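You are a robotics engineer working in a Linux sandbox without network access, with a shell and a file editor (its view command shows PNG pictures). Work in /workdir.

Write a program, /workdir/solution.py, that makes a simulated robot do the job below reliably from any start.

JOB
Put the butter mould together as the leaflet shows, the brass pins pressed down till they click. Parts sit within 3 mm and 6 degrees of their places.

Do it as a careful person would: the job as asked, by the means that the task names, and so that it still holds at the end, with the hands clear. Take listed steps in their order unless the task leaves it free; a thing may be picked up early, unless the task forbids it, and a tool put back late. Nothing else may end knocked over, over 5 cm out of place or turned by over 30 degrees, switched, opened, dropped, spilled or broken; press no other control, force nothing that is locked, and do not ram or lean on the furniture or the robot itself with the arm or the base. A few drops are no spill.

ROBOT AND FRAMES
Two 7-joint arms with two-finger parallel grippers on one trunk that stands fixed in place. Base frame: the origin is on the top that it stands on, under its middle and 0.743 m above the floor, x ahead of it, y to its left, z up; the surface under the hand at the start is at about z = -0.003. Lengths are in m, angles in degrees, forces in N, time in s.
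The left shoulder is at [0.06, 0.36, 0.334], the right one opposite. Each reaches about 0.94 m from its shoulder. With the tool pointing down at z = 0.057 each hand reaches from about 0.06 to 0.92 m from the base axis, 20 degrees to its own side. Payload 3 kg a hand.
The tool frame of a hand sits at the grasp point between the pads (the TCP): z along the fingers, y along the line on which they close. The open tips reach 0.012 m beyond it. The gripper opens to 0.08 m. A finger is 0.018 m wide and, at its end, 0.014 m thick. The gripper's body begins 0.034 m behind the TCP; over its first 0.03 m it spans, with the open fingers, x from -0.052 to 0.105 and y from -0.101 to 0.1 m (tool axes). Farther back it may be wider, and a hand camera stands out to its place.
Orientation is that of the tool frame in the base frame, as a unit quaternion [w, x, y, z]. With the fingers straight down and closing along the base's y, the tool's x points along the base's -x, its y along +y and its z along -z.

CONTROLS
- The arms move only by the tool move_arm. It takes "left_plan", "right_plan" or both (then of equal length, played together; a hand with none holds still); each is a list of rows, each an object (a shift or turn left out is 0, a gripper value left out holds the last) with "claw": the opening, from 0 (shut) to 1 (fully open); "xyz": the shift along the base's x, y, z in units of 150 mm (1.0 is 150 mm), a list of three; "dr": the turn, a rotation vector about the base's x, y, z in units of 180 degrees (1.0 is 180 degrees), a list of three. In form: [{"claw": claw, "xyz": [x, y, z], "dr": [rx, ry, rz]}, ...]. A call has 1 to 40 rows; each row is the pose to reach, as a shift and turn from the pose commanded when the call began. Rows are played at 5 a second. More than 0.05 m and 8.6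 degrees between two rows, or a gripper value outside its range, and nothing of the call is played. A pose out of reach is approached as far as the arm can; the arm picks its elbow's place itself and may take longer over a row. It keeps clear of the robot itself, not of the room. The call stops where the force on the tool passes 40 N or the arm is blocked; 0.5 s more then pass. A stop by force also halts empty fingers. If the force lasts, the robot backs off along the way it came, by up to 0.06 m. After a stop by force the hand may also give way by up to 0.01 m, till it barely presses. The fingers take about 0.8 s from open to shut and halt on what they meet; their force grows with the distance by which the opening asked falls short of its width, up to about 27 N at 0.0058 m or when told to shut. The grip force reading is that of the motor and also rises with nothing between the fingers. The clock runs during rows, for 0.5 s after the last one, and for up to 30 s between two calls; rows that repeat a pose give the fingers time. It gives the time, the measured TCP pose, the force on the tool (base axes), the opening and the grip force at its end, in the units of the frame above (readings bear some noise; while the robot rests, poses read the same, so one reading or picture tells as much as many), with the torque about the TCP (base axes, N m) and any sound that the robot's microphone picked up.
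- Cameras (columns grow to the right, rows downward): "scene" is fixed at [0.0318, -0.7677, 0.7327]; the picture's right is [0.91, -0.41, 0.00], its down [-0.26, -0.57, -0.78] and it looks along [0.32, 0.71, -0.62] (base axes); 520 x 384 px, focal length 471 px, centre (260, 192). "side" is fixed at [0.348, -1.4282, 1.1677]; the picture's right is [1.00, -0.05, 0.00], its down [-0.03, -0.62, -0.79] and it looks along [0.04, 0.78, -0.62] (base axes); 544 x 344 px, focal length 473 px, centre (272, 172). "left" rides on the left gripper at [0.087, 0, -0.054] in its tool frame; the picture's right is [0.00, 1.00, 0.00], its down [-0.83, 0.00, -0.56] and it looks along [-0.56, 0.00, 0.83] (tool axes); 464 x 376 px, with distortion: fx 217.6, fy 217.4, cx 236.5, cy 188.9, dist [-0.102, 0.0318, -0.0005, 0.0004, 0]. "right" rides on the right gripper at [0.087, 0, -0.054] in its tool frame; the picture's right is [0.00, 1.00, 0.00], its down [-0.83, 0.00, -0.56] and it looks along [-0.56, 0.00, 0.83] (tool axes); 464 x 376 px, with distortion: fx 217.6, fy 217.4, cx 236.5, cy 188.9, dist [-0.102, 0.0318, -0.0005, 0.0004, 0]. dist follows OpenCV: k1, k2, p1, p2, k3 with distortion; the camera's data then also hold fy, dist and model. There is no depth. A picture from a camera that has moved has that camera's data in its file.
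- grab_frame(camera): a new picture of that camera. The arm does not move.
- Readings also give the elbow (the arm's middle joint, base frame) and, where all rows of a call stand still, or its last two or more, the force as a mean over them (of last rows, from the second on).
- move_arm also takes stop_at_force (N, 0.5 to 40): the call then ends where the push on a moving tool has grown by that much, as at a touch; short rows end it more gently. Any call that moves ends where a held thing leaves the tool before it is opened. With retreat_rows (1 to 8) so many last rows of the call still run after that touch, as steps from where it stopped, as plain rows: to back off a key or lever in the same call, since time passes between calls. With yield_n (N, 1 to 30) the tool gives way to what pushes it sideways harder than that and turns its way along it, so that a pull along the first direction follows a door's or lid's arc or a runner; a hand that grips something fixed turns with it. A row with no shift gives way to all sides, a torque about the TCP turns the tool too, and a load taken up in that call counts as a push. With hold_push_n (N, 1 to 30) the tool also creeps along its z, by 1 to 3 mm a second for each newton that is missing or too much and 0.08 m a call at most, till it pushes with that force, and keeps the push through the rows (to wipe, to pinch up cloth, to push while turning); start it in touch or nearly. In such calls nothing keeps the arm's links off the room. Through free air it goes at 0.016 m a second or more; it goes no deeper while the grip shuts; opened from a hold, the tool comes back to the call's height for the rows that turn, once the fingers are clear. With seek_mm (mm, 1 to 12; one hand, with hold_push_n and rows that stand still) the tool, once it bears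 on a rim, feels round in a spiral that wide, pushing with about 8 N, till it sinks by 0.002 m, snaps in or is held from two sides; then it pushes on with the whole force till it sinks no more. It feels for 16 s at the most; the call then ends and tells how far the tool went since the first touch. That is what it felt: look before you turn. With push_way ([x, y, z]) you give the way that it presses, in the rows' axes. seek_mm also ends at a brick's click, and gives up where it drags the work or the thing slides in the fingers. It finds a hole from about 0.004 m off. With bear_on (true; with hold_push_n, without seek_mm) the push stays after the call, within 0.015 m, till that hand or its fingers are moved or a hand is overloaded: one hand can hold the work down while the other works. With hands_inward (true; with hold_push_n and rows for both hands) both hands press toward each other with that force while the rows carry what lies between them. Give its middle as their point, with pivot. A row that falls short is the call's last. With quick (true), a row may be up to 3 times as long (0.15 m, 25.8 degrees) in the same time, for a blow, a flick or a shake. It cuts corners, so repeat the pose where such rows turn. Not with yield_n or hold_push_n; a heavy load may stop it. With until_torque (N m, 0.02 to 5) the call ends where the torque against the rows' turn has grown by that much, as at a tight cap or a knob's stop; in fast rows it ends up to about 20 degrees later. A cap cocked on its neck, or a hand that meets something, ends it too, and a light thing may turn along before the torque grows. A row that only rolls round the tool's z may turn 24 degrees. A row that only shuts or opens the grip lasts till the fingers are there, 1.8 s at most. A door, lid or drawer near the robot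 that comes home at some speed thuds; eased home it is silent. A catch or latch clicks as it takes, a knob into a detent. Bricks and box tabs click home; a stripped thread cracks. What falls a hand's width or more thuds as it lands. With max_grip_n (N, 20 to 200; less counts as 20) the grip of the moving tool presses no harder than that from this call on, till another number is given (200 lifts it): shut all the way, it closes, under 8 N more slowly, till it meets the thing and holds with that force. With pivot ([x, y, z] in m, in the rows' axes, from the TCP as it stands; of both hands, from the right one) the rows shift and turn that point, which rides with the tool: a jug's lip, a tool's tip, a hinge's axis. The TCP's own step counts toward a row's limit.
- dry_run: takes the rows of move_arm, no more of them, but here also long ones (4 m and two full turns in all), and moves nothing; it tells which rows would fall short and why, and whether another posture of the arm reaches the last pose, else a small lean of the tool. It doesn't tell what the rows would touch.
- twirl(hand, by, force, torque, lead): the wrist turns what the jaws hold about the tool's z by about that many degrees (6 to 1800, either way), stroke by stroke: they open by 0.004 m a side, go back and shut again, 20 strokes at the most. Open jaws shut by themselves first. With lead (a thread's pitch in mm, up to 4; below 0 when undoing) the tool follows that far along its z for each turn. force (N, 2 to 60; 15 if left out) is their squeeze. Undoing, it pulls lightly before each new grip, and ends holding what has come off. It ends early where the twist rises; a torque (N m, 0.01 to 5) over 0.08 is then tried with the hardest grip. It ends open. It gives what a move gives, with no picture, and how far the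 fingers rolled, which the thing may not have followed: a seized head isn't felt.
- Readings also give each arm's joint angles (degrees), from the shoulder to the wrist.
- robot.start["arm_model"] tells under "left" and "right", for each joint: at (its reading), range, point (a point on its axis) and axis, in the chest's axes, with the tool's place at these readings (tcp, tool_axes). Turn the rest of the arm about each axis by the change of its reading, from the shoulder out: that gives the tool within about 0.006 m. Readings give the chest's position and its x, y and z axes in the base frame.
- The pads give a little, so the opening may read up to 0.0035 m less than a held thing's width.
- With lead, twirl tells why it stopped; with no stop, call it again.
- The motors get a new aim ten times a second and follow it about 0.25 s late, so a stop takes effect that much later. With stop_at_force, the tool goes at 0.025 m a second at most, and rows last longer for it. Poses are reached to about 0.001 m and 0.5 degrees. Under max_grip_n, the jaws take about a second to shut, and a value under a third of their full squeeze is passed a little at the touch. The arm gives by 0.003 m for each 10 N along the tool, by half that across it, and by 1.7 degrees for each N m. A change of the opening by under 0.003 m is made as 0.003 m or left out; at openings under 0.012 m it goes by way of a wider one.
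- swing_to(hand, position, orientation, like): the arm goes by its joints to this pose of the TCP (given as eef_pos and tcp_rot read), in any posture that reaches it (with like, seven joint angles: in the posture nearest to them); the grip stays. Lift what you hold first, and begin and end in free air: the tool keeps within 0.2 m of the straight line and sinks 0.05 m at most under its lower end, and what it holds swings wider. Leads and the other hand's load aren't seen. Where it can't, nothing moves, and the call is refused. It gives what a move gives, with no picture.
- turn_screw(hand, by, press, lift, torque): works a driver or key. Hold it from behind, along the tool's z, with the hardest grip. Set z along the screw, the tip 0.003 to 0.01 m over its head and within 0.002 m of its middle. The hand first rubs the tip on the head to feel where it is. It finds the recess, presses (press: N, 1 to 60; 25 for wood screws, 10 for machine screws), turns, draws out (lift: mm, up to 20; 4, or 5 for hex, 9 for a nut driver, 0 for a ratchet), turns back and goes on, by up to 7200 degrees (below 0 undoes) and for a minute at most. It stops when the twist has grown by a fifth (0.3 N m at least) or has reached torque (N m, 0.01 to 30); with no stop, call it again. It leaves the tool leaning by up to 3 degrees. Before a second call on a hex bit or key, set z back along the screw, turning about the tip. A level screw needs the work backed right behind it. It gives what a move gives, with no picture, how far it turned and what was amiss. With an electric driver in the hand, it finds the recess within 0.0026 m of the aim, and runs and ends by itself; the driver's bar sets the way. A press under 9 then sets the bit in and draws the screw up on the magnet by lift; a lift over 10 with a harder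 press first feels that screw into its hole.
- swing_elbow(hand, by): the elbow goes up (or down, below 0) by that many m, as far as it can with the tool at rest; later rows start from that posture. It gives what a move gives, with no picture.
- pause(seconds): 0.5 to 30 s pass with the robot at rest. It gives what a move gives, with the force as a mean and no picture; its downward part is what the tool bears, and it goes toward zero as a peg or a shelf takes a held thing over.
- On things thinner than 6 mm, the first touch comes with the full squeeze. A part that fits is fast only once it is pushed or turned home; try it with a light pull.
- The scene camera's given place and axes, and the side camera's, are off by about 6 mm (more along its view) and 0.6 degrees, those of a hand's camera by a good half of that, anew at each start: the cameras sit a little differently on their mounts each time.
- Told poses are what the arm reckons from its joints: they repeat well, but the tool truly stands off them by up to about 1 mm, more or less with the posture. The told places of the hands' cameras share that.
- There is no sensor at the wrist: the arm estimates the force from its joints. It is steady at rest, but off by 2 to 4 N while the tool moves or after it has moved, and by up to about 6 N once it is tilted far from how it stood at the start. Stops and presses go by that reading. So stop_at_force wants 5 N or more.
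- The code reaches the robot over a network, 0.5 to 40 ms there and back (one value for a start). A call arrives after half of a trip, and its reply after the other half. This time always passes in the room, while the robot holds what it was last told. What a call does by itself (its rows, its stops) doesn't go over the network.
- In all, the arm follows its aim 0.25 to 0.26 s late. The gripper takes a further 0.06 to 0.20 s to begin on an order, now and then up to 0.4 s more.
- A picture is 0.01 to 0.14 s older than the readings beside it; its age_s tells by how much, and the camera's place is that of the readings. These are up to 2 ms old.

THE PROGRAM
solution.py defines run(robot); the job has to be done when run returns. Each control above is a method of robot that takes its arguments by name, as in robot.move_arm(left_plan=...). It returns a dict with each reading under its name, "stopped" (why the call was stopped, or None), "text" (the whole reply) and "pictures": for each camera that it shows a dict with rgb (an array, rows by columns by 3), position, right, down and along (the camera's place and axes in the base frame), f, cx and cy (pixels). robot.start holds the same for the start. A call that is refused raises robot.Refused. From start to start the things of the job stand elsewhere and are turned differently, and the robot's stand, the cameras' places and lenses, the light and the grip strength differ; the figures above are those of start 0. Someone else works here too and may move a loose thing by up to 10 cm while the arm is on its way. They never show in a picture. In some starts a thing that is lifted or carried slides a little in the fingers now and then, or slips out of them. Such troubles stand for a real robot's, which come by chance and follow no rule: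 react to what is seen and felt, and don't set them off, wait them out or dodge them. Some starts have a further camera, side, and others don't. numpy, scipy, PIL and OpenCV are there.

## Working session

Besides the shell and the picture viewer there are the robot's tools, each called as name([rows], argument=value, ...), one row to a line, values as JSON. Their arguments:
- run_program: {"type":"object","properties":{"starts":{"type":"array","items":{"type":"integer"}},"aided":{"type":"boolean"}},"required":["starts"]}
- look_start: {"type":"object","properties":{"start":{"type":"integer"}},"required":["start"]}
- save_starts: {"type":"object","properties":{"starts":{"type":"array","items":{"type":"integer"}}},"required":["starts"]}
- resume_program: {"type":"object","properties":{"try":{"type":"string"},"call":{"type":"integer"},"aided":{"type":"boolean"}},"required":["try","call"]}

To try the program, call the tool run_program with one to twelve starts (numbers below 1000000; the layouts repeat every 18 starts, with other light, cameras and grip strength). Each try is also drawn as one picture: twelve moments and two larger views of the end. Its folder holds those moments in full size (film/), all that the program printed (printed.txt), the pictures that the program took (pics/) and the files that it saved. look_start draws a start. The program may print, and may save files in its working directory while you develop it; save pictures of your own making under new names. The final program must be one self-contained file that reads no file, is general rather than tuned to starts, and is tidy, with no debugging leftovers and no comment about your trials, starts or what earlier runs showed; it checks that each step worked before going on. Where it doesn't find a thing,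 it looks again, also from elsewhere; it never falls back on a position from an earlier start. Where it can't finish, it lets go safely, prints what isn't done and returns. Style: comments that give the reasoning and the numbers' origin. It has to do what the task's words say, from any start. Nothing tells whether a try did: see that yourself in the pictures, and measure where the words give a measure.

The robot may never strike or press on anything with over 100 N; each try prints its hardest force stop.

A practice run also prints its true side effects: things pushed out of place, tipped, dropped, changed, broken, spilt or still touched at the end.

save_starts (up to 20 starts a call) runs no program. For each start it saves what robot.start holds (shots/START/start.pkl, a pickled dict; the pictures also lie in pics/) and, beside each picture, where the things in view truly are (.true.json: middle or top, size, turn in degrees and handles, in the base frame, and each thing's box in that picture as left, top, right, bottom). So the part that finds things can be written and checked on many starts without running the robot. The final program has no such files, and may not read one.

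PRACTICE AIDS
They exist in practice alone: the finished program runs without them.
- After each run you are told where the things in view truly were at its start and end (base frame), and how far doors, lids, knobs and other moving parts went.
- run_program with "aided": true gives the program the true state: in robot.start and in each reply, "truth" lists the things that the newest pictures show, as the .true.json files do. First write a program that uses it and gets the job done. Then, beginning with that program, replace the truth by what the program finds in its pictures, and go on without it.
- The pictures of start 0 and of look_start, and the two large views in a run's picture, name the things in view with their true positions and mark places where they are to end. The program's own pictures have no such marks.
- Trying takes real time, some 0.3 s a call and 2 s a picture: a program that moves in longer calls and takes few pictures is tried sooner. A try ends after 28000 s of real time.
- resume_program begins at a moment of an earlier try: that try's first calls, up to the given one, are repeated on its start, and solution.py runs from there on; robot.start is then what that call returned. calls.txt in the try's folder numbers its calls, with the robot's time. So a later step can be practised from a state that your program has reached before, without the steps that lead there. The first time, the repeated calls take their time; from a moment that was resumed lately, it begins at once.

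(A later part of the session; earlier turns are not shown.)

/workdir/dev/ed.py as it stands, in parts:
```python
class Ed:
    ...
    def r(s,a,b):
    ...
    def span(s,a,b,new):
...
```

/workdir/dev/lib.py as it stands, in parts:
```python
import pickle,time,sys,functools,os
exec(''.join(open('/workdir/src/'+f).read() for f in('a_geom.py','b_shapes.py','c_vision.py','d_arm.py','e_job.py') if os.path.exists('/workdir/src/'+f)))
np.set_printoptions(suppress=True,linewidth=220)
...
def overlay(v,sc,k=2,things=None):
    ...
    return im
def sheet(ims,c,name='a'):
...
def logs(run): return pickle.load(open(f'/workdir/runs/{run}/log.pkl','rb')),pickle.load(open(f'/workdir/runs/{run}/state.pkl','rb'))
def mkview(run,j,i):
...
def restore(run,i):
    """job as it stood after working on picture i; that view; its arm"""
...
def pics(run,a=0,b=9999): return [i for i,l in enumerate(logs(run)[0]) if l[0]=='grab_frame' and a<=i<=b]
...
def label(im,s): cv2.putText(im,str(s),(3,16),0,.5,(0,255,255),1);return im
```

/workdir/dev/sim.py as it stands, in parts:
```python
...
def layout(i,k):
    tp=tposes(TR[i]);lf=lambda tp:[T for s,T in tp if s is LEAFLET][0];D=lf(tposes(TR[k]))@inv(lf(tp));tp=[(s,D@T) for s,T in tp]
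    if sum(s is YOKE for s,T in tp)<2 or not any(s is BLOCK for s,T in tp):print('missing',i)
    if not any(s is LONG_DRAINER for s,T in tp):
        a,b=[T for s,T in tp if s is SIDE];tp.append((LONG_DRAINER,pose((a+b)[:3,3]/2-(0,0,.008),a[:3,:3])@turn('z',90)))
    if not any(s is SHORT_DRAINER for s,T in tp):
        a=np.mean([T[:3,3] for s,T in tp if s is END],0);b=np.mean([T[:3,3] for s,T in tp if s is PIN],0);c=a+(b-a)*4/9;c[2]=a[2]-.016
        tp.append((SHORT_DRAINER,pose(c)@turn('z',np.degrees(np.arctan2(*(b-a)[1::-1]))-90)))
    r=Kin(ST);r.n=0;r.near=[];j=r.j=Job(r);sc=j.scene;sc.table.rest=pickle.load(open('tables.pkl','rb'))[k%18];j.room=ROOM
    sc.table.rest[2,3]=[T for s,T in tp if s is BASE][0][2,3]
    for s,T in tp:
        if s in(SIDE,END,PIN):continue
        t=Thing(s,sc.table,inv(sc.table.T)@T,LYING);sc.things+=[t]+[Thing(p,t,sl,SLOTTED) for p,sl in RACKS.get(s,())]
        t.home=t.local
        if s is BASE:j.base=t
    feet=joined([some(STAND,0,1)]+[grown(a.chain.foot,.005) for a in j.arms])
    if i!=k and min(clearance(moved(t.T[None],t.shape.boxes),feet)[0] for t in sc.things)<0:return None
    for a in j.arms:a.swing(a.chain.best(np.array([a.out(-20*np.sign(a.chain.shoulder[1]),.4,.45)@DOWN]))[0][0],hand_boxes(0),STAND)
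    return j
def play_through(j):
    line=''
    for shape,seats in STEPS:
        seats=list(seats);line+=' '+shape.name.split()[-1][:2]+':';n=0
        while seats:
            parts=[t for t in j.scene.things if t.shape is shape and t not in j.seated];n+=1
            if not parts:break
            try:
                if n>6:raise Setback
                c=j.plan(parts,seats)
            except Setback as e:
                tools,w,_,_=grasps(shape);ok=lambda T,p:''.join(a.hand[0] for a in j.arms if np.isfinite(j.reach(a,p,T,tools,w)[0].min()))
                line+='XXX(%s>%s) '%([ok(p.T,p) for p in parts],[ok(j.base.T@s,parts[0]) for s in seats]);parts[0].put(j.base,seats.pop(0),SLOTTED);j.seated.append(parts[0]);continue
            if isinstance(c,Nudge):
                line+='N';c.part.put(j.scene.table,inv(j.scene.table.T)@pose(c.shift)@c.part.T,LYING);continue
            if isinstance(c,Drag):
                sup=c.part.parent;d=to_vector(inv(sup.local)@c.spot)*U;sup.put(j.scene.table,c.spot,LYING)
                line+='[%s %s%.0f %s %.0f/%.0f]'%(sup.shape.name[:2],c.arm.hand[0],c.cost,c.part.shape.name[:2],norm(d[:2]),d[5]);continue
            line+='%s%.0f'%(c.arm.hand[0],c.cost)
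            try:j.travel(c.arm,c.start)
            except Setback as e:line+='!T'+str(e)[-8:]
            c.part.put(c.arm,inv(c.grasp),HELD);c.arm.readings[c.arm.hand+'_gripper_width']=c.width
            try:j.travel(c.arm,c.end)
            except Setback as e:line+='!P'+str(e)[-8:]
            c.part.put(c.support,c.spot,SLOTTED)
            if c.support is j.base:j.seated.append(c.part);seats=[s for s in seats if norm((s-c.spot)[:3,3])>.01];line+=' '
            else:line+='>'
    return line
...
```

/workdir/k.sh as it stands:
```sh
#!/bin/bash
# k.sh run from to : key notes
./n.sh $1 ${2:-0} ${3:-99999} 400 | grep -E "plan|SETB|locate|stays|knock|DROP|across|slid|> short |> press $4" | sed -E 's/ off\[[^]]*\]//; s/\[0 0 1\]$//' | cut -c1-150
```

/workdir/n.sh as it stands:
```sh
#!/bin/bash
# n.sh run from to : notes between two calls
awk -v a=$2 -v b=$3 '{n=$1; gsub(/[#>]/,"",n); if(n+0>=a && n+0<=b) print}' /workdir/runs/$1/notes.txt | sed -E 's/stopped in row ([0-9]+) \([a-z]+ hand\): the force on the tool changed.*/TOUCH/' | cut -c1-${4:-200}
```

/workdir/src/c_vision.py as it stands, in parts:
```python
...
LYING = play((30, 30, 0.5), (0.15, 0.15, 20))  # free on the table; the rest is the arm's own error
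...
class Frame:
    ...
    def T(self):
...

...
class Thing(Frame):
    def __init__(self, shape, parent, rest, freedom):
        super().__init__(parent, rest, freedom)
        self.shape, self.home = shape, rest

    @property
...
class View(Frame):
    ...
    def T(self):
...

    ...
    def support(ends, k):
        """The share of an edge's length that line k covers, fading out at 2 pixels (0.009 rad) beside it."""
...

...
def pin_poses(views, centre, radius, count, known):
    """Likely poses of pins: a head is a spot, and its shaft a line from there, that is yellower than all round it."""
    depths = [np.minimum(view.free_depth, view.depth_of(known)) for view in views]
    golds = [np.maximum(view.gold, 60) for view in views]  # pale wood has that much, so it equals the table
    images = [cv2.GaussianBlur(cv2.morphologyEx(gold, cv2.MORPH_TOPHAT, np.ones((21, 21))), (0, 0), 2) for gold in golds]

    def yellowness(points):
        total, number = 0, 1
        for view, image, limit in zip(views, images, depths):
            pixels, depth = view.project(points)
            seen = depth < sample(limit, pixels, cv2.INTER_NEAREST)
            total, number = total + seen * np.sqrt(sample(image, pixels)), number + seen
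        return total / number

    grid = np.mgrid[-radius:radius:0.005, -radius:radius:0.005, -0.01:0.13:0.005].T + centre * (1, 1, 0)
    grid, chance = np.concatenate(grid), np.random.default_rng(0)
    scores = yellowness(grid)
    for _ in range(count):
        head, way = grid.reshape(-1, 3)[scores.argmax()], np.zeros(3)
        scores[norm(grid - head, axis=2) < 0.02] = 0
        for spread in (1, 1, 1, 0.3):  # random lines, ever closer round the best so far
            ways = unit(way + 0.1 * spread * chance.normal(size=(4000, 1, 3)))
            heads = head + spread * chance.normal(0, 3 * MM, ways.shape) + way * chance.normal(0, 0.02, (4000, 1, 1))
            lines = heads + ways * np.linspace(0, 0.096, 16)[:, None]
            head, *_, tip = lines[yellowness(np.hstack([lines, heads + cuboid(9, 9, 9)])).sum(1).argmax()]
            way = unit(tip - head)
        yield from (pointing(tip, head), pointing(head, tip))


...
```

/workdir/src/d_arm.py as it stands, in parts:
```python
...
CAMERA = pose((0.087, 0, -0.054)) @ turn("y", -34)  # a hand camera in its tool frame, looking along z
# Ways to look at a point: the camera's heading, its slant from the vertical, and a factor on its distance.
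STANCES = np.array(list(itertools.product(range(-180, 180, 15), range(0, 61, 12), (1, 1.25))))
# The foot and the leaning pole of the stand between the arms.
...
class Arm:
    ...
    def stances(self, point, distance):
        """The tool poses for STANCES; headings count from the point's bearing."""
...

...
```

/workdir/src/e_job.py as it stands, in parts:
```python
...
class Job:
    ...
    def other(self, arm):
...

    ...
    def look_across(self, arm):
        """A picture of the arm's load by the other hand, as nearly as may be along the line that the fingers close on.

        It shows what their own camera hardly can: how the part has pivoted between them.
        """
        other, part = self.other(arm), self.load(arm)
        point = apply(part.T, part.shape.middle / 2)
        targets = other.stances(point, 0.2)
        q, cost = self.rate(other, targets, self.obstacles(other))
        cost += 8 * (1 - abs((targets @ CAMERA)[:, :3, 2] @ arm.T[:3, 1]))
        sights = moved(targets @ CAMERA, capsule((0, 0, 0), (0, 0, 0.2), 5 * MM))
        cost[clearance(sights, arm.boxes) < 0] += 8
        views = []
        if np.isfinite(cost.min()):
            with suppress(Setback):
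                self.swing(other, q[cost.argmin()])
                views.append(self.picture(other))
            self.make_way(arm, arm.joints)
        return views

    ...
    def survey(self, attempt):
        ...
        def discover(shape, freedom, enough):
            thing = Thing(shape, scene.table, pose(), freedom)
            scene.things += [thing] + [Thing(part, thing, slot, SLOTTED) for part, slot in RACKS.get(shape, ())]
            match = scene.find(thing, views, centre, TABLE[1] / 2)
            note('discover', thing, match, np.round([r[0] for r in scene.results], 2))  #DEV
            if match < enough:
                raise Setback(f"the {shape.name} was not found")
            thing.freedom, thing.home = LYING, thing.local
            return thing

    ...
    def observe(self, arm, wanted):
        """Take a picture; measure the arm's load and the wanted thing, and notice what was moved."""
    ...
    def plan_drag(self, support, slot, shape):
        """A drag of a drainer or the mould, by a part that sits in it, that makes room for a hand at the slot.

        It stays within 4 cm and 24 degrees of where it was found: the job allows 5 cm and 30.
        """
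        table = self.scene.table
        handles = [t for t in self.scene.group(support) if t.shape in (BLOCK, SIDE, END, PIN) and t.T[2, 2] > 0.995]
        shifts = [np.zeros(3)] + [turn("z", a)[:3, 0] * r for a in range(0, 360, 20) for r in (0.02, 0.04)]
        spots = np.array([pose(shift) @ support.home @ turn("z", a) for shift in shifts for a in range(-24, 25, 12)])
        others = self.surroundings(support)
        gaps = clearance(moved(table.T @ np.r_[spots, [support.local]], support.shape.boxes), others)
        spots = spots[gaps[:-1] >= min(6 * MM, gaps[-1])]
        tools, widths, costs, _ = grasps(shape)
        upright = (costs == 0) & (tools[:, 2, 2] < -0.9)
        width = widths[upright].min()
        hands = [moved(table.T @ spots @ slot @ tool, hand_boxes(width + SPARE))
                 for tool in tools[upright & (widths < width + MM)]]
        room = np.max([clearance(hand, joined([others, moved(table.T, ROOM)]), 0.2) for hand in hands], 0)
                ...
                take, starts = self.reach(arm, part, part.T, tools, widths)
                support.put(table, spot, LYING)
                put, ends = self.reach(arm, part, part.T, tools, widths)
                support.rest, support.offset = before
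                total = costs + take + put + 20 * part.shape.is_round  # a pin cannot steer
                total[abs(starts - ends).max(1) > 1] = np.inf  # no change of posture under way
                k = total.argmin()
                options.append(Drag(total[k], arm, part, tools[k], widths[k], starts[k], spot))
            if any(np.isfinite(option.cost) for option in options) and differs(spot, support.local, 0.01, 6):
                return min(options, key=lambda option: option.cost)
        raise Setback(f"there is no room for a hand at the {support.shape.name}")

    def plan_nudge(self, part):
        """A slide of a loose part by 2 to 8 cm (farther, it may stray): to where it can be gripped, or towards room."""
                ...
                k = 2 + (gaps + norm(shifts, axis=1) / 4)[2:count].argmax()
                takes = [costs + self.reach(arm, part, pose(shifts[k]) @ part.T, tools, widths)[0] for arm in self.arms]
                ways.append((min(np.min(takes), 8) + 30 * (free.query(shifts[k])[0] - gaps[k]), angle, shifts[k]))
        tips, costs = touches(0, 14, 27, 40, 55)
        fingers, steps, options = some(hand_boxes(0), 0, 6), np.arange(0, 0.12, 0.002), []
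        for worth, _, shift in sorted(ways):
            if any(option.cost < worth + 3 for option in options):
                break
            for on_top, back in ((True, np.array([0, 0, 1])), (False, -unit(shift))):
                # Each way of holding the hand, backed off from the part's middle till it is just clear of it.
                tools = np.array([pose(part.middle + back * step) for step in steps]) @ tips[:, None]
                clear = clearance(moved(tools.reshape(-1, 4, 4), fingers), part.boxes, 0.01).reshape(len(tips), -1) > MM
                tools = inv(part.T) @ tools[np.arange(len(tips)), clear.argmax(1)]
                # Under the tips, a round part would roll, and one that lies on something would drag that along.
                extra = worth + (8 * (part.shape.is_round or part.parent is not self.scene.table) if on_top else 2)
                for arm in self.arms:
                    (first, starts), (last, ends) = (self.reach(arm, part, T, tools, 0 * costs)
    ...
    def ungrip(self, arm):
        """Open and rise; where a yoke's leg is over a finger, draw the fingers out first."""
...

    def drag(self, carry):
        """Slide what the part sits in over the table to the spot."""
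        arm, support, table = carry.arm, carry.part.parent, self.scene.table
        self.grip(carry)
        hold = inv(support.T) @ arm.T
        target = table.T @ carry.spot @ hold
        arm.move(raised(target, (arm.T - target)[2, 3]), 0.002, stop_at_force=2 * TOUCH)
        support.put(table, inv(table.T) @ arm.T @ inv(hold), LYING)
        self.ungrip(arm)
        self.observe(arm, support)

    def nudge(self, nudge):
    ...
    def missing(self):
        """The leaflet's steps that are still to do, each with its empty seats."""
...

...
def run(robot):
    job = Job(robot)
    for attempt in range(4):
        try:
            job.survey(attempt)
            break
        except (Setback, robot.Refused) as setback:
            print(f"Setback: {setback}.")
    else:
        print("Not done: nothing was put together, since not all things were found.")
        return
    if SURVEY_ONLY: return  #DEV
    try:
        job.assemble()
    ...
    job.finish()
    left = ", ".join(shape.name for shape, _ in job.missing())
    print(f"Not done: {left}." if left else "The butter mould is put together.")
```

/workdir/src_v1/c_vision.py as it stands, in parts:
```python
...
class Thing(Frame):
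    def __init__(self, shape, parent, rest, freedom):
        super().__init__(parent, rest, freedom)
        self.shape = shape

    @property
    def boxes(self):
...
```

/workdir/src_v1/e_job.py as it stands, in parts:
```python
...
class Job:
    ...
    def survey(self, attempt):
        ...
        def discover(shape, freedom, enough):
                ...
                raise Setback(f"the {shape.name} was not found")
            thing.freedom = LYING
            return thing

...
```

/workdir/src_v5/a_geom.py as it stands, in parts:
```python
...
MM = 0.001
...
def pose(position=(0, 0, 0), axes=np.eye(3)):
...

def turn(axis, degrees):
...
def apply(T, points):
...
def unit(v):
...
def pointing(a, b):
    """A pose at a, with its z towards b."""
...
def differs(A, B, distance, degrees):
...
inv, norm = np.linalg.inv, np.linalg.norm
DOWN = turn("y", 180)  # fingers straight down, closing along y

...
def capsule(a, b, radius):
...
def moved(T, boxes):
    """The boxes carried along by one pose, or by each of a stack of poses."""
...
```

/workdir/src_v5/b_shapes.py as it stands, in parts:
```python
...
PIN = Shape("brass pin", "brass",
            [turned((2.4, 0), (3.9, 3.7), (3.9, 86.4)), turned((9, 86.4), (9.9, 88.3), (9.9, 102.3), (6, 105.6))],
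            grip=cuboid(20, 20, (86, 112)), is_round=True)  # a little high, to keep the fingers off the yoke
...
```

View /workdir/dev/a.png

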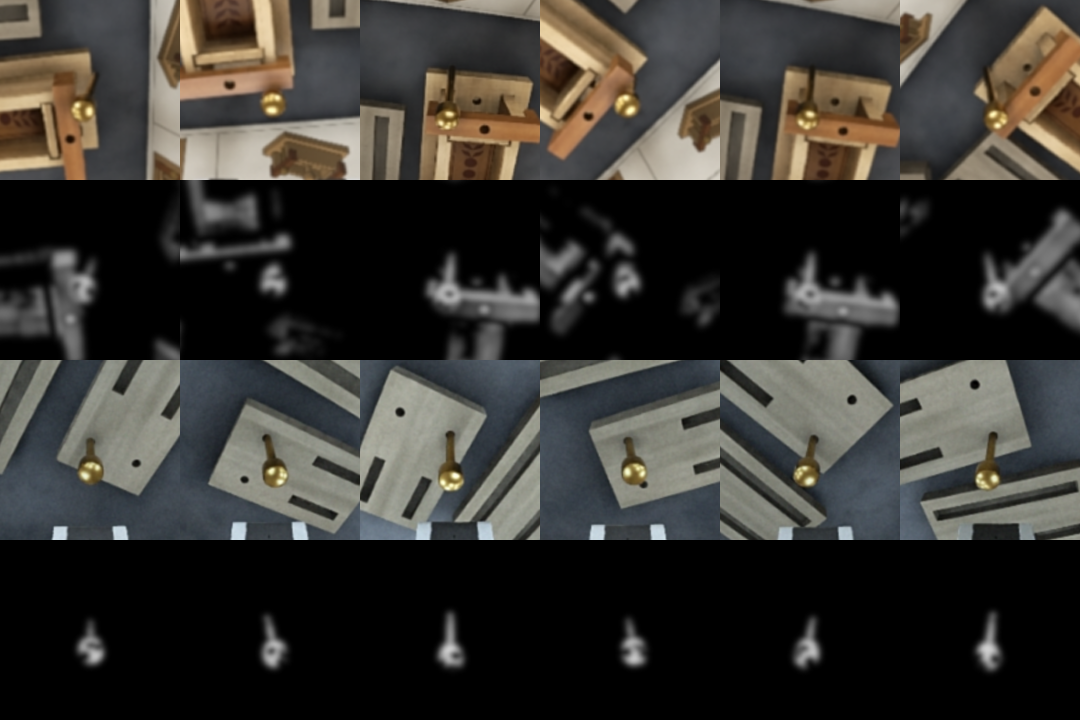

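```bash
cd /workdir/dev && rm pincases.pkl && cat > s4.py <<'E'
from ed import Ed
with Ed('c_vision.py') as e:
    e.r('yield from (pointing(tip, head), pointing(head, tip))','yield pointing(tip, head)')
    e.r('''        self.shape, self.home = shape, rest
''','''        self.shape = shape
        self.drags = [pose()]  # where each of the robot's own drags has left it, from where it would be without them
''')
with Ed('d_arm.py') as e:
    e.r('(1, 1.25))))','(1, 1.25, 1.55, 1.9))))')
with Ed('e_job.py') as e:
    e.r('thing.freedom, thing.home = LYING, thing.local','thing.freedom = LYING')
    e.r('''@ arm.T[:3, 1]))
        sights = moved(targets @ CAMERA, capsule((0, 0, 0), (0, 0, 0.2), 5 * MM))
''','''@ arm.T[:3, 1])) + 4 * (STANCES[:, 2] - 1)
        sights = moved(other.stances(point, 0) @ CAMERA, capsule((0, 0, 0), (0, 0, -0.2), 5 * MM))
''')
    e.r('''        spots = np.array([pose(shift) @ support.home @ turn("z", a) for shift in shifts for a in range(-24, 25, 12)])
''','''        drags = [pose(shift) @ turn("z", a) for shift in shifts for a in range(-24, 25, 12)]
        untried = [drag for drag in drags if all(differs(drag, done, 0.01, 6) for done in support.drags)]
        spots = support.local @ inv(support.drags[-1]) @ untried
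''')
    e.r(' and differs(spot, support.local, 0.01, 6):',':')
    e.r('''        hold = inv(support.T) @ arm.T
''','''        hold, home = inv(support.T) @ arm.T, support.local @ inv(support.drags[-1])
''')
    e.r('''        self.ungrip(arm)
        self.observe(arm, support)
''','''        support.drags.append(inv(home) @ support.local)
        self.ungrip(arm)
        self.observe(arm, support)
        support.drags[-1] = inv(home) @ support.local  # it has some play on the part
''')
    e.r('''((True, np.array([0, 0, 1])), (False, -unit(shift))):''','''((True, UP), (True, unit(UP + unit(shift))), (False, -unit(shift))):''')
    e.span('    left = ", ".join(',None,'''    left = [f"placing the {shape.name}" for shape, _ in job.missing()] + ["pressing a pin home" for _ in job.unpressed]
    left += [f"checking the {thing.shape.name}" for thing in job.doubtful if thing in job.seated]
    print(f"Not done: {', '.join(left)}." if left else "The butter mould is put together.")
''')
with Ed('a_geom.py') as e:
    e.r('DOWN = turn','UP = np.array([0, 0, 1])\nDOWN = turn')
E
PYTHONPATH=. python s4.py; sed -i 's/        t.home=t.local//; s/sup.put(j.scene.table,c.spot,LYING)/sup.drags.append(sup.drags[-1]@inv(sup.local)@c.spot);sup.put(j.scene.table,c.spot,LYING)/' sim.py; cat > s2.py <<'E'
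from lib import *
run='021_start12'
j,v,arm=restore(run,734);p=[t for t in j.scene.things if t.shape is PIN and t not in j.seated][0]
print(apply(inv(j.base.T),p.middle)*1e3,(inv(j.base.T)@p.T)[:3,2])
n=j.plan_nudge(p);print(n.cost,n.arm.hand,n.shift@j.base.T[:3,:3],n.on_top,(inv(j.base.T)@n.tool).round(3))
E
python s2.py
```

```text
[-53.65412118  50.51244015  30.1187025 ] [-0.99446902  0.090356    0.05354593]
23.742822630888675 right [-0.01967916 -0.00356795 -0.00001693] False [[-0.048 -0.997 -0.067 -0.02 ]
 [-0.573  0.082 -0.815  0.062]
 [ 0.818 -0.    -0.575  0.043]
 [ 0.     0.     0.     1.   ]]
```

```bash
cd /workdir/dev && cat > s4.py <<'E'
from ed import Ed
with Ed('e_job.py') as e:
    e.r('''((True, UP), (True, unit(UP + unit(shift))), (False, -unit(shift))):''','''((True, np.array([0, 0, 1])), (False, -unit(shift))):''')
with Ed('a_geom.py') as e:
    e.r('UP = np.array([0, 0, 1])\nDOWN = turn','DOWN = turn')
E
PYTHONPATH=. python s4.py; cd ..; ./build.sh dev; df -h . | tail -1
```

```text
2028 ../solution.py
/dev/vda        252G  5.3G   76G   7% /
```

run_program(starts=[37,42,43,50,52,53], aided=true)

```text
start 37: the program ran to its end; ended at 675 s after 471 calls; force stops 0; side effects: none; picture: runs/022_start37/film.png
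truly, at the start (base frame, m): butter mould base middle [0.272, -0.162, 0.005], turned 34.0 degrees; carved print block middle [0.485, -0.529, 0.004], turned -115.0 degrees; grooved side middle [0.242, 0.054, 0.034], turned 32.0 degrees; end piece middle [0.184, 0.24, 0.038], turned -69.0 degrees; wooden yoke middle [0.489, -0.399, 0.012], turned -17.0 degrees; grooved side middle [0.277, -0.002, 0.034], turned 32.0 degrees; end piece middle [0.204, 0.188, 0.038], turned -69.0 degrees; wooden yoke middle [0.444, -0.118, 0.012], turned 27.0 degrees; butter presser middle [0.447, -0.267, 0.034], turned 57.0 degrees; brass pin middle [0.268, 0.272, 0.052], turned -69.0 degrees; brass pin middle [0.288, 0.22, 0.052], turned -69.0 degrees; leaflet middle [0.582, -0.016, 0.126], turned -58.0 degrees; long drainer middle [0.26, 0.026, 0.004], turned -58.0 degrees; short drainer middle [0.231, 0.228, 0.009], turned -69.0 degrees
truly, at the end (base frame, m): butter mould base middle [0.273, -0.162, 0.005], turned 33.0 degrees; carved print block middle [0.273, -0.162, 0.021], turned -147.0 degrees; grooved side middle [0.255, -0.135, 0.04], turned -146.0 degrees; end piece middle [0.223, -0.196, 0.044], turned 33.0 degrees; wooden yoke middle [0.339, -0.118, 0.07], turned 34.0 degrees; grooved side middle [0.291, -0.19, 0.04], turned 33.0 degrees; end piece middle [0.324, -0.129, 0.044], turned 33.0 degrees; wooden yoke middle [0.207, -0.206, 0.07], turned -146.0 degrees; butter presser middle [0.273, -0.162, 0.072], turned 33.0 degrees; brass pin middle [0.338, -0.119, 0.055], turned 63.0 degrees; brass pin middle [0.208, -0.206, 0.055], turned 33.0 degrees
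The butter mould is put together.
cpu 91 calls 472 pics 70

start 42: the program ran to its end; ended at 674 s after 440 calls; force stops 0; side effects: none; picture: runs/022_start42/film.png
truly, at the start (base frame, m): butter mould base middle [0.233, -0.232, 0.008], turned 7.0 degrees; carved print block middle [0.283, -0.395, 0.007], turned -165.0 degrees; grooved side middle [0.353, 0.048, 0.037], turned -3.0 degrees; end piece middle [0.181, 0.18, 0.041], turned -83.0 degrees; wooden yoke middle [0.481, -0.243, 0.015], turned 136.0 degrees; grooved side middle [0.35, -0.018, 0.037], turned -3.0 degrees; end piece middle [0.188, 0.125, 0.041], turned -83.0 degrees; wooden yoke middle [0.404, -0.485, 0.015], turned 95.0 degrees; butter presser middle [0.398, -0.11, 0.037], turned 20.0 degrees; brass pin middle [0.27, 0.191, 0.055], turned -83.0 degrees; brass pin middle [0.277, 0.136, 0.055], turned -83.0 degrees; leaflet middle [0.64, -0.189, 0.129], turned -77.0 degrees; long drainer middle [0.351, 0.015, 0.007], turned -93.0 degrees; short drainer middle [0.224, 0.157, 0.012], turned -83.0 degrees
truly, at the end (base frame, m): butter mould base middle [0.233, -0.232, 0.008], turned 7.0 degrees; carved print block middle [0.234, -0.233, 0.024], turned -173.0 degrees; grooved side middle [0.23, -0.199, 0.043], turned -173.0 degrees; end piece middle [0.174, -0.239, 0.047], turned -173.0 degrees; wooden yoke middle [0.312, -0.223, 0.073], turned 7.0 degrees; grooved side middle [0.238, -0.265, 0.043], turned 7.0 degrees; end piece middle [0.295, -0.225, 0.047], turned 7.0 degrees; wooden yoke middle [0.157, -0.241, 0.073], turned -173.0 degrees; butter presser middle [0.236, -0.232, 0.075], turned -173.0 degrees; brass pin middle [0.157, -0.241,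 0.057], turned -77.0 degrees; brass pin middle [0.311, -0.223, 0.058], turned -84.0 degrees
Setback: the mould has been moved.
The butter mould is put together.
cpu 97 calls 441 pics 71

start 43: the program ran to its end; ended at 714 s after 490 calls; force stops 0; side effects: none; picture: runs/022_start43/film.png
truly, at the start (base frame, m): butter mould base middle [0.273, -0.286, 0.004], turned 45.0 degrees; carved print block middle [0.497, -0.186, 0.003], turned -116.0 degrees; grooved side middle [0.123, -0.072, 0.033], turned 49.0 degrees; end piece middle [0.062, 0.126, 0.037], turned -24.0 degrees; wooden yoke middle [0.706, -0.274, 0.011], turned -116.0 degrees; grooved side middle [0.173, -0.115, 0.033], turned 49.0 degrees; end piece middle [0.113, 0.103, 0.037], turned -24.0 degrees; wooden yoke middle [0.618, -0.533, 0.011], turned -23.0 degrees; butter presser middle [0.407, -0.408, 0.033], turned -45.0 degrees; brass pin middle [0.099, 0.208, 0.051], turned -24.0 degrees; brass pin middle [0.15, 0.185, 0.051], turned -24.0 degrees; leaflet middle [0.574, 0.015, 0.125], turned -53.0 degrees
truly, at the end (base frame, m): butter mould base middle [0.262, -0.272, 0.004], turned 69.0 degrees; carved print block middle [0.262, -0.272, 0.02], turned -111.0 degrees; grooved side middle [0.231, -0.261, 0.039], turned -111.0 degrees; end piece middle [0.241, -0.33, 0.043], turned 69.0 degrees; wooden yoke middle [0.29, -0.199, 0.069], turned -111.0 degrees; grooved side middle [0.293, -0.284, 0.039], turned 69.0 degrees; end piece middle [0.284, -0.216, 0.043], turned -111.0 degrees; wooden yoke middle [0.235, -0.346, 0.069], turned -110.0 degrees; butter presser middle [0.263, -0.273, 0.071], turned 70.0 degrees; brass pin middle [0.235, -0.345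, 0.053], turned 39.0 degrees; brass pin middle [0.29, -0.199, 0.053], turned 68.0 degrees
Setback: the left arm cannot reach its goal.
The butter mould is put together.
cpu 88 calls 491 pics 75

start 50: the program ran to its end; ended at 720 s after 479 calls; force stops 0; side effects: none; picture: runs/022_start50/film.png
truly, at the start (base frame, m): butter mould base middle [0.251, -0.305, 0.006], turned 157.0 degrees; carved print block middle [0.435, -0.293, 0.006], turned 101.0 degrees; grooved side middle [0.422, -0.006, 0.035], turned 6.0 degrees; end piece middle [0.286, 0.129, 0.039], turned -91.0 degrees; wooden yoke middle [0.43, -0.433, 0.013], turned -165.0 degrees; grooved side middle [0.429, -0.071, 0.035], turned 6.0 degrees; end piece middle [0.285, 0.073, 0.039], turned -91.0 degrees; wooden yoke middle [0.525, -0.525, 0.013], turned 89.0 degrees; butter presser middle [0.348, -0.537, 0.035], turned -131.0 degrees; brass pin middle [0.376, 0.127, 0.054], turned -91.0 degrees; brass pin middle [0.375, 0.071, 0.054], turned -91.0 degrees; leaflet middle [0.677, -0.208, 0.128], turned -80.0 degrees; long drainer middle [0.426, -0.039, 0.005], turned -84.0 degrees; short drainer middle [0.326, 0.1, 0.01], turned -91.0 degrees
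truly, at the end (base frame, m): butter mould base middle [0.251, -0.305, 0.006], turned 157.0 degrees; carved print block middle [0.251, -0.306, 0.023], turned -23.0 degrees; grooved side middle [0.238, -0.336, 0.041], turned -23.0 degrees; end piece middle [0.195, -0.282, 0.045], turned -23.0 degrees; wooden yoke middle [0.179, -0.276, 0.071], turned 159.0 degrees; grooved side middle [0.264, -0.275, 0.041], turned 157.0 degrees; end piece middle [0.306, -0.329, 0.045], turned 157.0 degrees; wooden yoke middle [0.323, -0.337, 0.071], turned 157.0 degrees; butter presser middle [0.251, -0.306, 0.073], turned -23.0 degrees; brass pin middle [0.179, -0.275, 0.057], turned -83.0 degrees; brass pin middle [0.323, -0.336, 0.056], turned 36.0 degrees
Setback: the left arm has the other one in its way.
The butter mould is put together.
cpu 81 calls 480 pics 70

start 52: the program ran to its end; ended at 2602 s after 1292 calls; force stops 0; side effects: none; picture: runs/022_start52/film.png
truly, at the start (base frame, m): butter mould base middle [0.274, 0.274, 0.007], turned 77.0 degrees; carved print block middle [0.327, 0.027, 0.007], turned -96.0 degrees; grooved side middle [0.407, 0.51, 0.036], turned 1.0 degrees; end piece middle [0.23, 0.658, 0.04], turned -76.0 degrees; wooden yoke middle [0.51, 0.0, 0.014], turned -136.0 degrees; grooved side middle [0.408, 0.444, 0.036], turned 1.0 degrees; end piece middle [0.244, 0.604, 0.04], turned -76.0 degrees; wooden yoke middle [0.317, -0.12, 0.014], turned 48.0 degrees; butter presser middle [0.461, 0.25, 0.036], turned 56.0 degrees; brass pin middle [0.317, 0.68, 0.055], turned -76.0 degrees; brass pin middle [0.331, 0.626, 0.055], turned -76.0 degrees; long drainer middle [0.407, 0.477, 0.006], turned -89.0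 degrees; leaflet middle [0.649, 0.351, 0.129], turned -88.0 degrees; short drainer middle [0.276, 0.641, 0.011], turned -76.0 degrees
truly, at the end (base frame, m): butter mould base middle [0.274, 0.276, 0.007], turned 76.0 degrees; carved print block middle [0.275, 0.277, 0.024], turned 76.0 degrees; grooved side middle [0.306, 0.269, 0.042], turned 76.0 degrees; end piece middle [0.289, 0.336, 0.046], turned -104.0 degrees; wooden yoke middle [0.256, 0.202, 0.072], turned -103.0 degrees; grooved side middle [0.242, 0.285, 0.042], turned -104.0 degrees; end piece middle [0.26, 0.219, 0.046], turned -104.0 degrees; wooden yoke middle [0.293, 0.353, 0.072], turned 76.0 degrees; butter presser middle [0.275, 0.278, 0.074], turned 77.0 degrees; brass pin middle [0.256, 0.201, 0.057], turned 150.0 degrees; brass pin middle [0.293, 0.352, 0.057], turned -134.0 degrees
Setback: the right arm did not make the pin click.
Setback: the right arm did not make the pin click.
Setback: the right arm did not make the pin click.
Setback: the brass pin was not found.
The butter mould is put together.
cpu 575 calls 1293 pics 241

start 53: the program ran to its end; ended at 737 s after 494 calls; force stops 0; side effects: none; picture: runs/022_start53/film.png
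truly, at the start (base frame, m): butter mould base middle [0.256, 0.227, 0.008], turned 131.0 degrees; carved print block middle [0.269, 0.009, 0.007], turned -73.0 degrees; grooved side middle [0.341, 0.469, 0.037], turned -14.0 degrees; end piece middle [0.293, 0.627, 0.041], turned -99.0 degrees; wooden yoke middle [0.37, -0.246, 0.015], turned 125.0 degrees; grooved side middle [0.325, 0.405, 0.037], turned -14.0 degrees; end piece middle [0.284, 0.572, 0.041], turned -99.0 degrees; wooden yoke middle [0.442, 0.012, 0.015], turned 1.0 degrees; butter presser middle [0.457, 0.187, 0.037], turned -29.0 degrees; brass pin middle [0.382, 0.612, 0.056], turned -99.0 degrees; brass pin middle [0.372, 0.557, 0.056], turned -99.0 degrees; leaflet middle [0.653, 0.173, 0.129], turned -97.0 degrees; long drainer middle [0.333, 0.437, 0.007], turned -104.0 degrees; short drainer middle [0.328, 0.593, 0.012], turned -99.0 degrees
truly, at the end (base frame, m): butter mould base middle [0.262, 0.244, 0.008], turned 108.0 degrees; carved print block middle [0.262, 0.244, 0.024], turned -72.0 degrees; grooved side middle [0.293, 0.254, 0.043], turned 108.0 degrees; end piece middle [0.28, 0.186, 0.047], turned -72.0 degrees; wooden yoke middle [0.238, 0.318, 0.073], turned 108.0 degrees; grooved side middle [0.23, 0.234, 0.043], turned -72.0 degrees; end piece middle [0.244, 0.302, 0.047], turned -73.0 degrees; wooden yoke middle [0.286, 0.17, 0.073], turned -72.0 degrees; butter presser middle [0.261, 0.245, 0.075], turned 108.0 degrees; brass pin middle [0.286, 0.169, 0.058], turned 168.0 degrees; brass pin middle [0.238, 0.318, 0.058], turned -133.0 degrees
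The butter mould is put together.
cpu 96 calls 495 pics 77
```

```bash
cd /workdir; ./k.sh 022_start52 300 | cut -c1-140 | awk '/brass/{f=1} f' | head -60; grep -B6 "mould has been moved" runs/022_start42/notes.txt | cut -c1-160
```

```text
317> plan left <brass err[-0.1 0.6 2 0.3 0]> 0.77 Carry 0.02 -0.24 -0.24 seat [-0.078 0 0.008] 
348> slid <brass err[-14.6 13.1 -3.1 -0.6 12]> 0.49
348> across 2 <brass err[-13.8 12.3 -3.3 -0.7 12]> <base off[0.1 1.5 0.1 0 -0 0.9] err[0.9 0.1 3 -0.1 0]> [-0.1 0.36 0.12 -0.11 -0.04 0.01] 
354> short 1.10 1 <brass err[-12.6 12.5 -7.2 -2.2 24]>
376> press right False 3.28 [-0 -0 -0.118 -0 -0 -2.88]
378> SETBACK the right arm did not make the pin click
397> press right False 3.07 [-0 0 -0.118 0 0 2.618]
399> SETBACK the right arm did not make the pin click
421> press right False -22.12 [-0 0 -0.118 0 0 1.833]
423> SETBACK the right arm did not make the pin click
430> stays <brass err[-2.5 42.8 44.1 -1.1 70]> 0.13
430> locate <brass err[35.6 182 73.5 -4.2 70]> 0.43 [0.33 0.36 0.38 0.43]
445> stays <brass err[-2.2 43.6 43.9 -1.1 70]> 0.10
445> locate <brass err[13.5 110 64.9 -1.7 70]> 0.20 [0.12 0.13 0.14 0.2]
459> locate <brass err[-0 68.9 47.3 -7.7 70]> 0.18 [0.1 0.11 0.17 0.18]
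467> stays <brass err[-1.8 43.8 43.9 -1.2 70]> 0.15
467> locate <brass err[35.8 179.3 77.7 -11.5 70]> 0.54 [0.21 0.22 0.23 0.54]
480> stays <brass err[-2.2 43.8 44 -1.1 70]> 0.08
480> locate <brass err[32.3 183.3 73.8 -5.4 70]> 0.25 [0.21 0.22 0.25 0.25]
480> SETBACK the brass pin was not found
486> stays <brass err[-2.1 44 43.9 -1.1 70]> 0.09
486> locate <brass err[31.9 183.9 72.6 7.1 70]> 0.46 [0.32 0.33 0.45 0.46]
499> stays <brass err[-2.3 44.3 44.1 -1.1 70]> 0.11
499> locate <brass err[13.8 153.5 105.2 1.3 70]> 0.17 [0.12 0.15 0.15 0.17]
512> locate <brass err[12.8 111.3 70.2 -0.4 70]> 0.15 [0.08 0.1 0.11 0.15]
520> stays <brass err[-1 44.4 43.8 -1.1 70]> 0.05
520> locate <brass err[18.2 117.6 67.8 -2 70]> 0.30 [0.23 0.25 0.3 0.3]
533> stays <brass err[-1.7 44.6 44.1 -1.1 70]> 0.06
533> locate <brass err[0.2 1.2 4.5 6 70]> 0.64 [0.2 0.21 0.21 0.64]
533> knocked <yoke err[-3.5 -17.4 3.3 -0.2 0]> 0.29 584
539> stays <yoke err[-4.4 -20.6 3.1 2.9 0]> 0.27
539> locate <yoke err[-4.8 -20.6 3.1 2.9 0]> 0.26 [0 0.02 0.16 0.26]
551> stays <yoke err[-4.3 -20 3.2 3.6 0]> 0.20
551> locate <yoke err[0.3 0.4 3.1 -0.4 0]> 0.77 [0.76 0.76 0.76 0.77]
551> plan right <yoke err[0.3 0.4 3.1 -0.4 0]> 0.00 Carry 0.02 -1.00 -1.00 seat [-0.078 0 0.058] 
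575> short -0.84 1 <yoke err[-0.4 -0.3 2 0 0]>
580> plan right <brass err[0 0.8 4.5 6.3 70]> 9.91 Nudge [-0.021 -0.077 0] True -0.97
592> stays <brass err[0.6 -1.2 4.5 -8.2 70]> 0.44
592> locate <brass err[0.6 -1.3 4.5 -8.2 70]> 0.44 [0.27 0.28 0.32 0.44]
604> stays <brass err[-0.1 0.2 4.2 -8.8 70]> 0.59
604> knocked <yoke err[4.3 96.4 69.9 37.9 90]> 0.18 657
610> stays <yoke err[5.9 95.7 70.3 38.3 90]> 0.17
610> locate <yoke err[1.6 0.6 3.2 -16.9 90]> 0.63 [0.18 0.24 0.38 0.63]
622> stays <yoke err[6.3 95.9 70.4 38.1 90]> 0.14
622> locate <yoke err[1.3 0.4 3.3 22.4 90]> 0.69 [0.64 0.64 0.65 0.69]
622> plan right <yoke err[1.3 0.4 3.3 22.4 90]> 10.19 Carry 0.02 -0.97 -0.24 TABLE [0.039 -0.258 0.052] [0 1 0]
646> short -2.19 1 <yoke err[0.8 1.5 0.8 0.2 90]>
650> plan left <yoke err[1.8 1 2.9 0 90]> 2.00 Carry 0.02 -0.97 -0.24 seat [-0.078 0 0.058] 
680> across 2 <yoke err[1 0 1.9 0.1 0]> <base off[0.9 2.1 -0.5 0.1 0.1 0.8] err[1.7 -0.4 2.4 -0.2 0]> [-0.56 0.32 0.6 -0.06 -0.14 -0] 0.86 [
683> short -0.23 1 <yoke err[1.2 0.1 1.3 -0.2 0]>
688> plan right <brass err[0.6 0.7 4.3 -8.7 70]> 9.92 Nudge [-0.021 -0.077 0] True -0.97
702> stays <brass err[-0.7 2.1 4.4 9.2 70]> 0.46
702> locate <brass err[0.2 -0.1 4.2 9.2 70]> 0.47 [0.31 0.32 0.34 0.47]
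714> stays <brass err[0.3 0.4 4 9.2 70]> 0.61
714> plan left <brass err[0.3 0.4 4 9.2 70]> 11.82 Nudge [-0 -0.08 0] True -0.89
730> stays <brass err[1.2 1.2 3.9 9.8 70]> 0.58
730> plan left <brass err[1.2 1.2 3.9 9.8 70]> 11.79 Nudge [-0.021 -0.077 0] True -0.97
746> stays <brass err[0.2 -0.6 4 8.7 70]> 0.46
746> locate <brass err[0.1 -0.5 4.1 8.7 70]> 0.47 [0.28 0.34 0.43 0.47]
758> stays <brass err[0.1 0.3 3.7 8.9 70]> 0.67
  #367 swin r 554.40 [162 -236.6 228.5] [53 -14 -11 157 4 99 6] [0.8 -1.3 -0.1] 19.00   
369> held 1 <brass off[0.2 -0 -0.3 -0 0.8 0] err[-0.6 -0.4 -0.9 -0.3 0]> 0.84 0.84 -0.63
369> track <base off[-0.3 7.1 -0 0 -0 4.8] err[1.5 5.4 -0.7 3.8 0]> 0.50 67
  #371 move r 559.60 [163.3 -236.5 196.1] [54 -8 -9 158 3 93 4] [0.7 -2.3 1.2] 19.00   
373> held 1 <brass off[0 0.1 0.2 0 1.6 -0] err[-1 -1.5 0.1 -0.5 0]> 0.85 0.85 -0.08
373> track <base off[0.4 8.6 -0 0 -0 5.9] err[1.9 7 -0.7 4.9 0]> 0.46 64
373> SETBACK the mould has been moved
```

```bash
cd /workdir && ./n.sh 022_start52 317 358 150 | grep -v dry_ | sed 's/ head pan.*//' ; cd dev; cat > s2.py <<'E'
from lib import *
ims=[]
for run,P in(('022_start52',pics('022_start52',330,348)),('022_start42',(369,373))):
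    for i in P:
        j,v,arm=restore(run,i if i in logs(run)[1] else P[-1]);v=mkview(run,j,i);ims.append(label(cv2.resize(overlay(v,j.scene),None,fx=.55,fy=.55,interpolation=cv2.INTER_AREA),i))
sheet(ims,3)
E
python s2.py
```

```text
  #317 move r 452.50 [293.6 350 199.1] [71 44 1 72 -0 63 85] [-0.4 0.8 -2.1] 33.10   
317> plan left <brass off[0.3 -0.2 -0 0 0 0] err[-0.1 0.6 2 0.3 0]> 0.77 Carry 0.02 -0.24 -0.24 seat [-0.078 0 0.008] [0 0 1]
  #318 swin r 464.60 [569.2 7.8 366.4] [35 13 1 97 0 70 42] [-0.1 0.9 -1.1] 33.10   
  #319 swin r 466.50 [520 -360.4 450.1] [0 -18 -0 121 -0 77 0] [0.3 1.6 -1.3] 33.10   
  #320 swin l 470.10 [96.1 634.9 454.4] [-62 -2 -19 114 -2 145 -1] [2.5 -2.2 1.1] 25.90   
  #321 swin l 472.70 [321.4 684.9 224.3] [-52 35 4 95 -6 126 -2] [1.3 -3.5 2.5] 25.90   
  #322 move l 474.40 [321.6 684.9 223] [-52 35 4 95 -6 126 -2] [1.7 -3.9 2.5] 36.00   
324> track <short off[-1.8 4.6 -0.2 0 -0 4.3] err[0.8 1.4 2.7 0.3 0]> 0.76 98
324> aim <brass off[0.3 -0.4 -0 0 0 -0] err[1.1 1.5 2.5 0.2 0]> 0.67 22
  #326 move l 477.20 [321.9 686 153.7] [-51 42 3 94 -6 119 -2] [1.2 -3.2 1.9] 36.00   
328> track <short off[-1.6 4.4 -0.6 -0 0 4.3] err[1.1 1.2 2.3 0.3 0]> 0.77 138
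328> aim <brass off[0.1 -0.1 -0 0 0 0] err[1.4 1.5 2.1 0.3 0]> 0.60 33
  #330 move l 479.40 [323.3 685.8 134.1] [-51 45 3 94 -6 118 -2] [2.3 -3.2 2.8] 36.00   
  #331 move l 481.40 [323.2 685.4 102.7] [-50 48 2 93 -6 115 -2] [1.7 -3.8 3.5] 36.00   
  #332 move l 482.30 [323.1 685.4 102.8] [-50 48 2 93 -6 115 -2] [1.6 -3.5 3.9] 19.40   
  #333 move l 484.30 [322.7 685 132.7] [-50 44 2 94 -6 117 -2] [2.5 -4 0.6] 19.10   
  #334 move l 486.20 [322.7 684.8 222.4] [-51 35 4 95 -6 126 -3] [1.5 -4.3 1.5] 19.10   
  #335 swin l 487.90 [312.9 559.4 275] [-38 16 -2 118 1 122 1] [-0.4 -4.8 1] 19.10   
  #336 swin l 490.80 [261.8 194.6 231.9] [38 12 4 132 -2 113 -1] [-3.3 -5.3 1.7] 19.10   
338> held 1 <brass off[-0.9 -0.3 -3.1 0.1 12.2 0.1] err[-7.4 6.1 1.6 0.5 0]> 0.72 0.47 -0.69
338> track <base off[0.5 1.2 0.1 -0 -0 0.7] err[1.3 -0.2 3 -0.3 0]> 0.80 275
  #340 move l 494.40 [262.8 193.8 201.1] [37 7 4 138 -2 99 -1] [-1.5 -3.5 2.3] 19.10   
342> held 1 <brass off[-0.5 0.1 -3 0 1.1 -0] err[-8.2 7.1 -4 -1.1 12]> 0.88 0.78 -1.96
342> track <base off[0.1 1.5 0.2 -0 0 0.9] err[0.9 0.1 3.1 -0.1 0]> 0.82 411
  #343 swin r 499.90 [134.8 -30.7 411.7] [78 -41 -1 144 -1 76 50] [-0.2 1.5 -0.6] 33.10   
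  #344 swin r 501.90 [163.3 61.1 278.9] [64 -25 13 161 -12 19 33] [0.3 1.3 1] 33.10   
  #347 swin r 506.00 [135.2 -30.9 412.2] [78 -41 -1 144 -1 77 50] [-0.4 2.7 -0.5] 33.10   
  #348 swin r 508.90 [520.5 -360.2 450] [0 -18 -0 121 0 77 -0] [-0.4 1 -0.7] 33.10   
348> held 2 <brass off[-0.1 0 -2.2 -0 10.1 0] err[-13.8 12.3 -3.3 -0.7 12]> 0.48 0.43 -0.36
348> slid <brass off[-0 0 -2.5 0 11.6 -0] err[-14.6 13.1 -3.1 -0.6 12]> 0.49
348> across 2 <brass off[-0.1 0 -2.2 -0 10.1 0] err[-13.8 12.3 -3.3 -0.7 12]> <base off[0.1 1.5 0.1 0 -0 0.9] err[0.9 0.1 3 -0.1 0]> [-0.1 0.36 0.12 -
  #350 move l 512.00 [262.9 194.2 204.3] [37 -1 4 144 -2 91 -2] [-3.8 -0.9 2.3] 19.10   
  #351 move l 512.70 [262.9 193.9 203.3] [37 -1 4 144 -2 91 -1] [-2.9 -1.6 2.5] 19.10   
  #352 move l 516.20 [262.6 194 175] [37 2 4 144 -2 86 -1] [-4.2 -3.5 1.3] 19.10   
  #353 move l 520.20 [262.6 193.8 142.7] [37 8 4 144 -2 82 -1] [-3 -2.7 1.8] 19.10   
  #354 move l 524.10 [262.9 194.2 113.9] [36 12 4 144 -3 77 -0] [-2.6 -2.8 1.8] 19.10 TOUCH
354> short 1.10 1 <brass off[-0.1 0 -2.2 -0 10.1 0] err[-12.6 12.5 -7.2 -2.2 24]>
  #355 move l 525.20 [263.7 193.7 113.9] [36 12 4 144 -3 77 -0] [-3.1 -2.6 2.8] 35.30   
  #356 move l 527.20 [263 194.1 174.2] [36 3 5 144 -2 86 -1] [-2.8 -2.1 2.6] 35.30   
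  #357 move l 528.10 [262.8 194.2 199.1] [36 -1 5 144 -2 90 -1] [-3.5 -4.5 1.4] 35.30   
  #358 swin l 531.20 [370.7 508.1 304.4] [-27 -17 2 138 -1 85 -1] [0 -1.4 3.3] 35.30   
```

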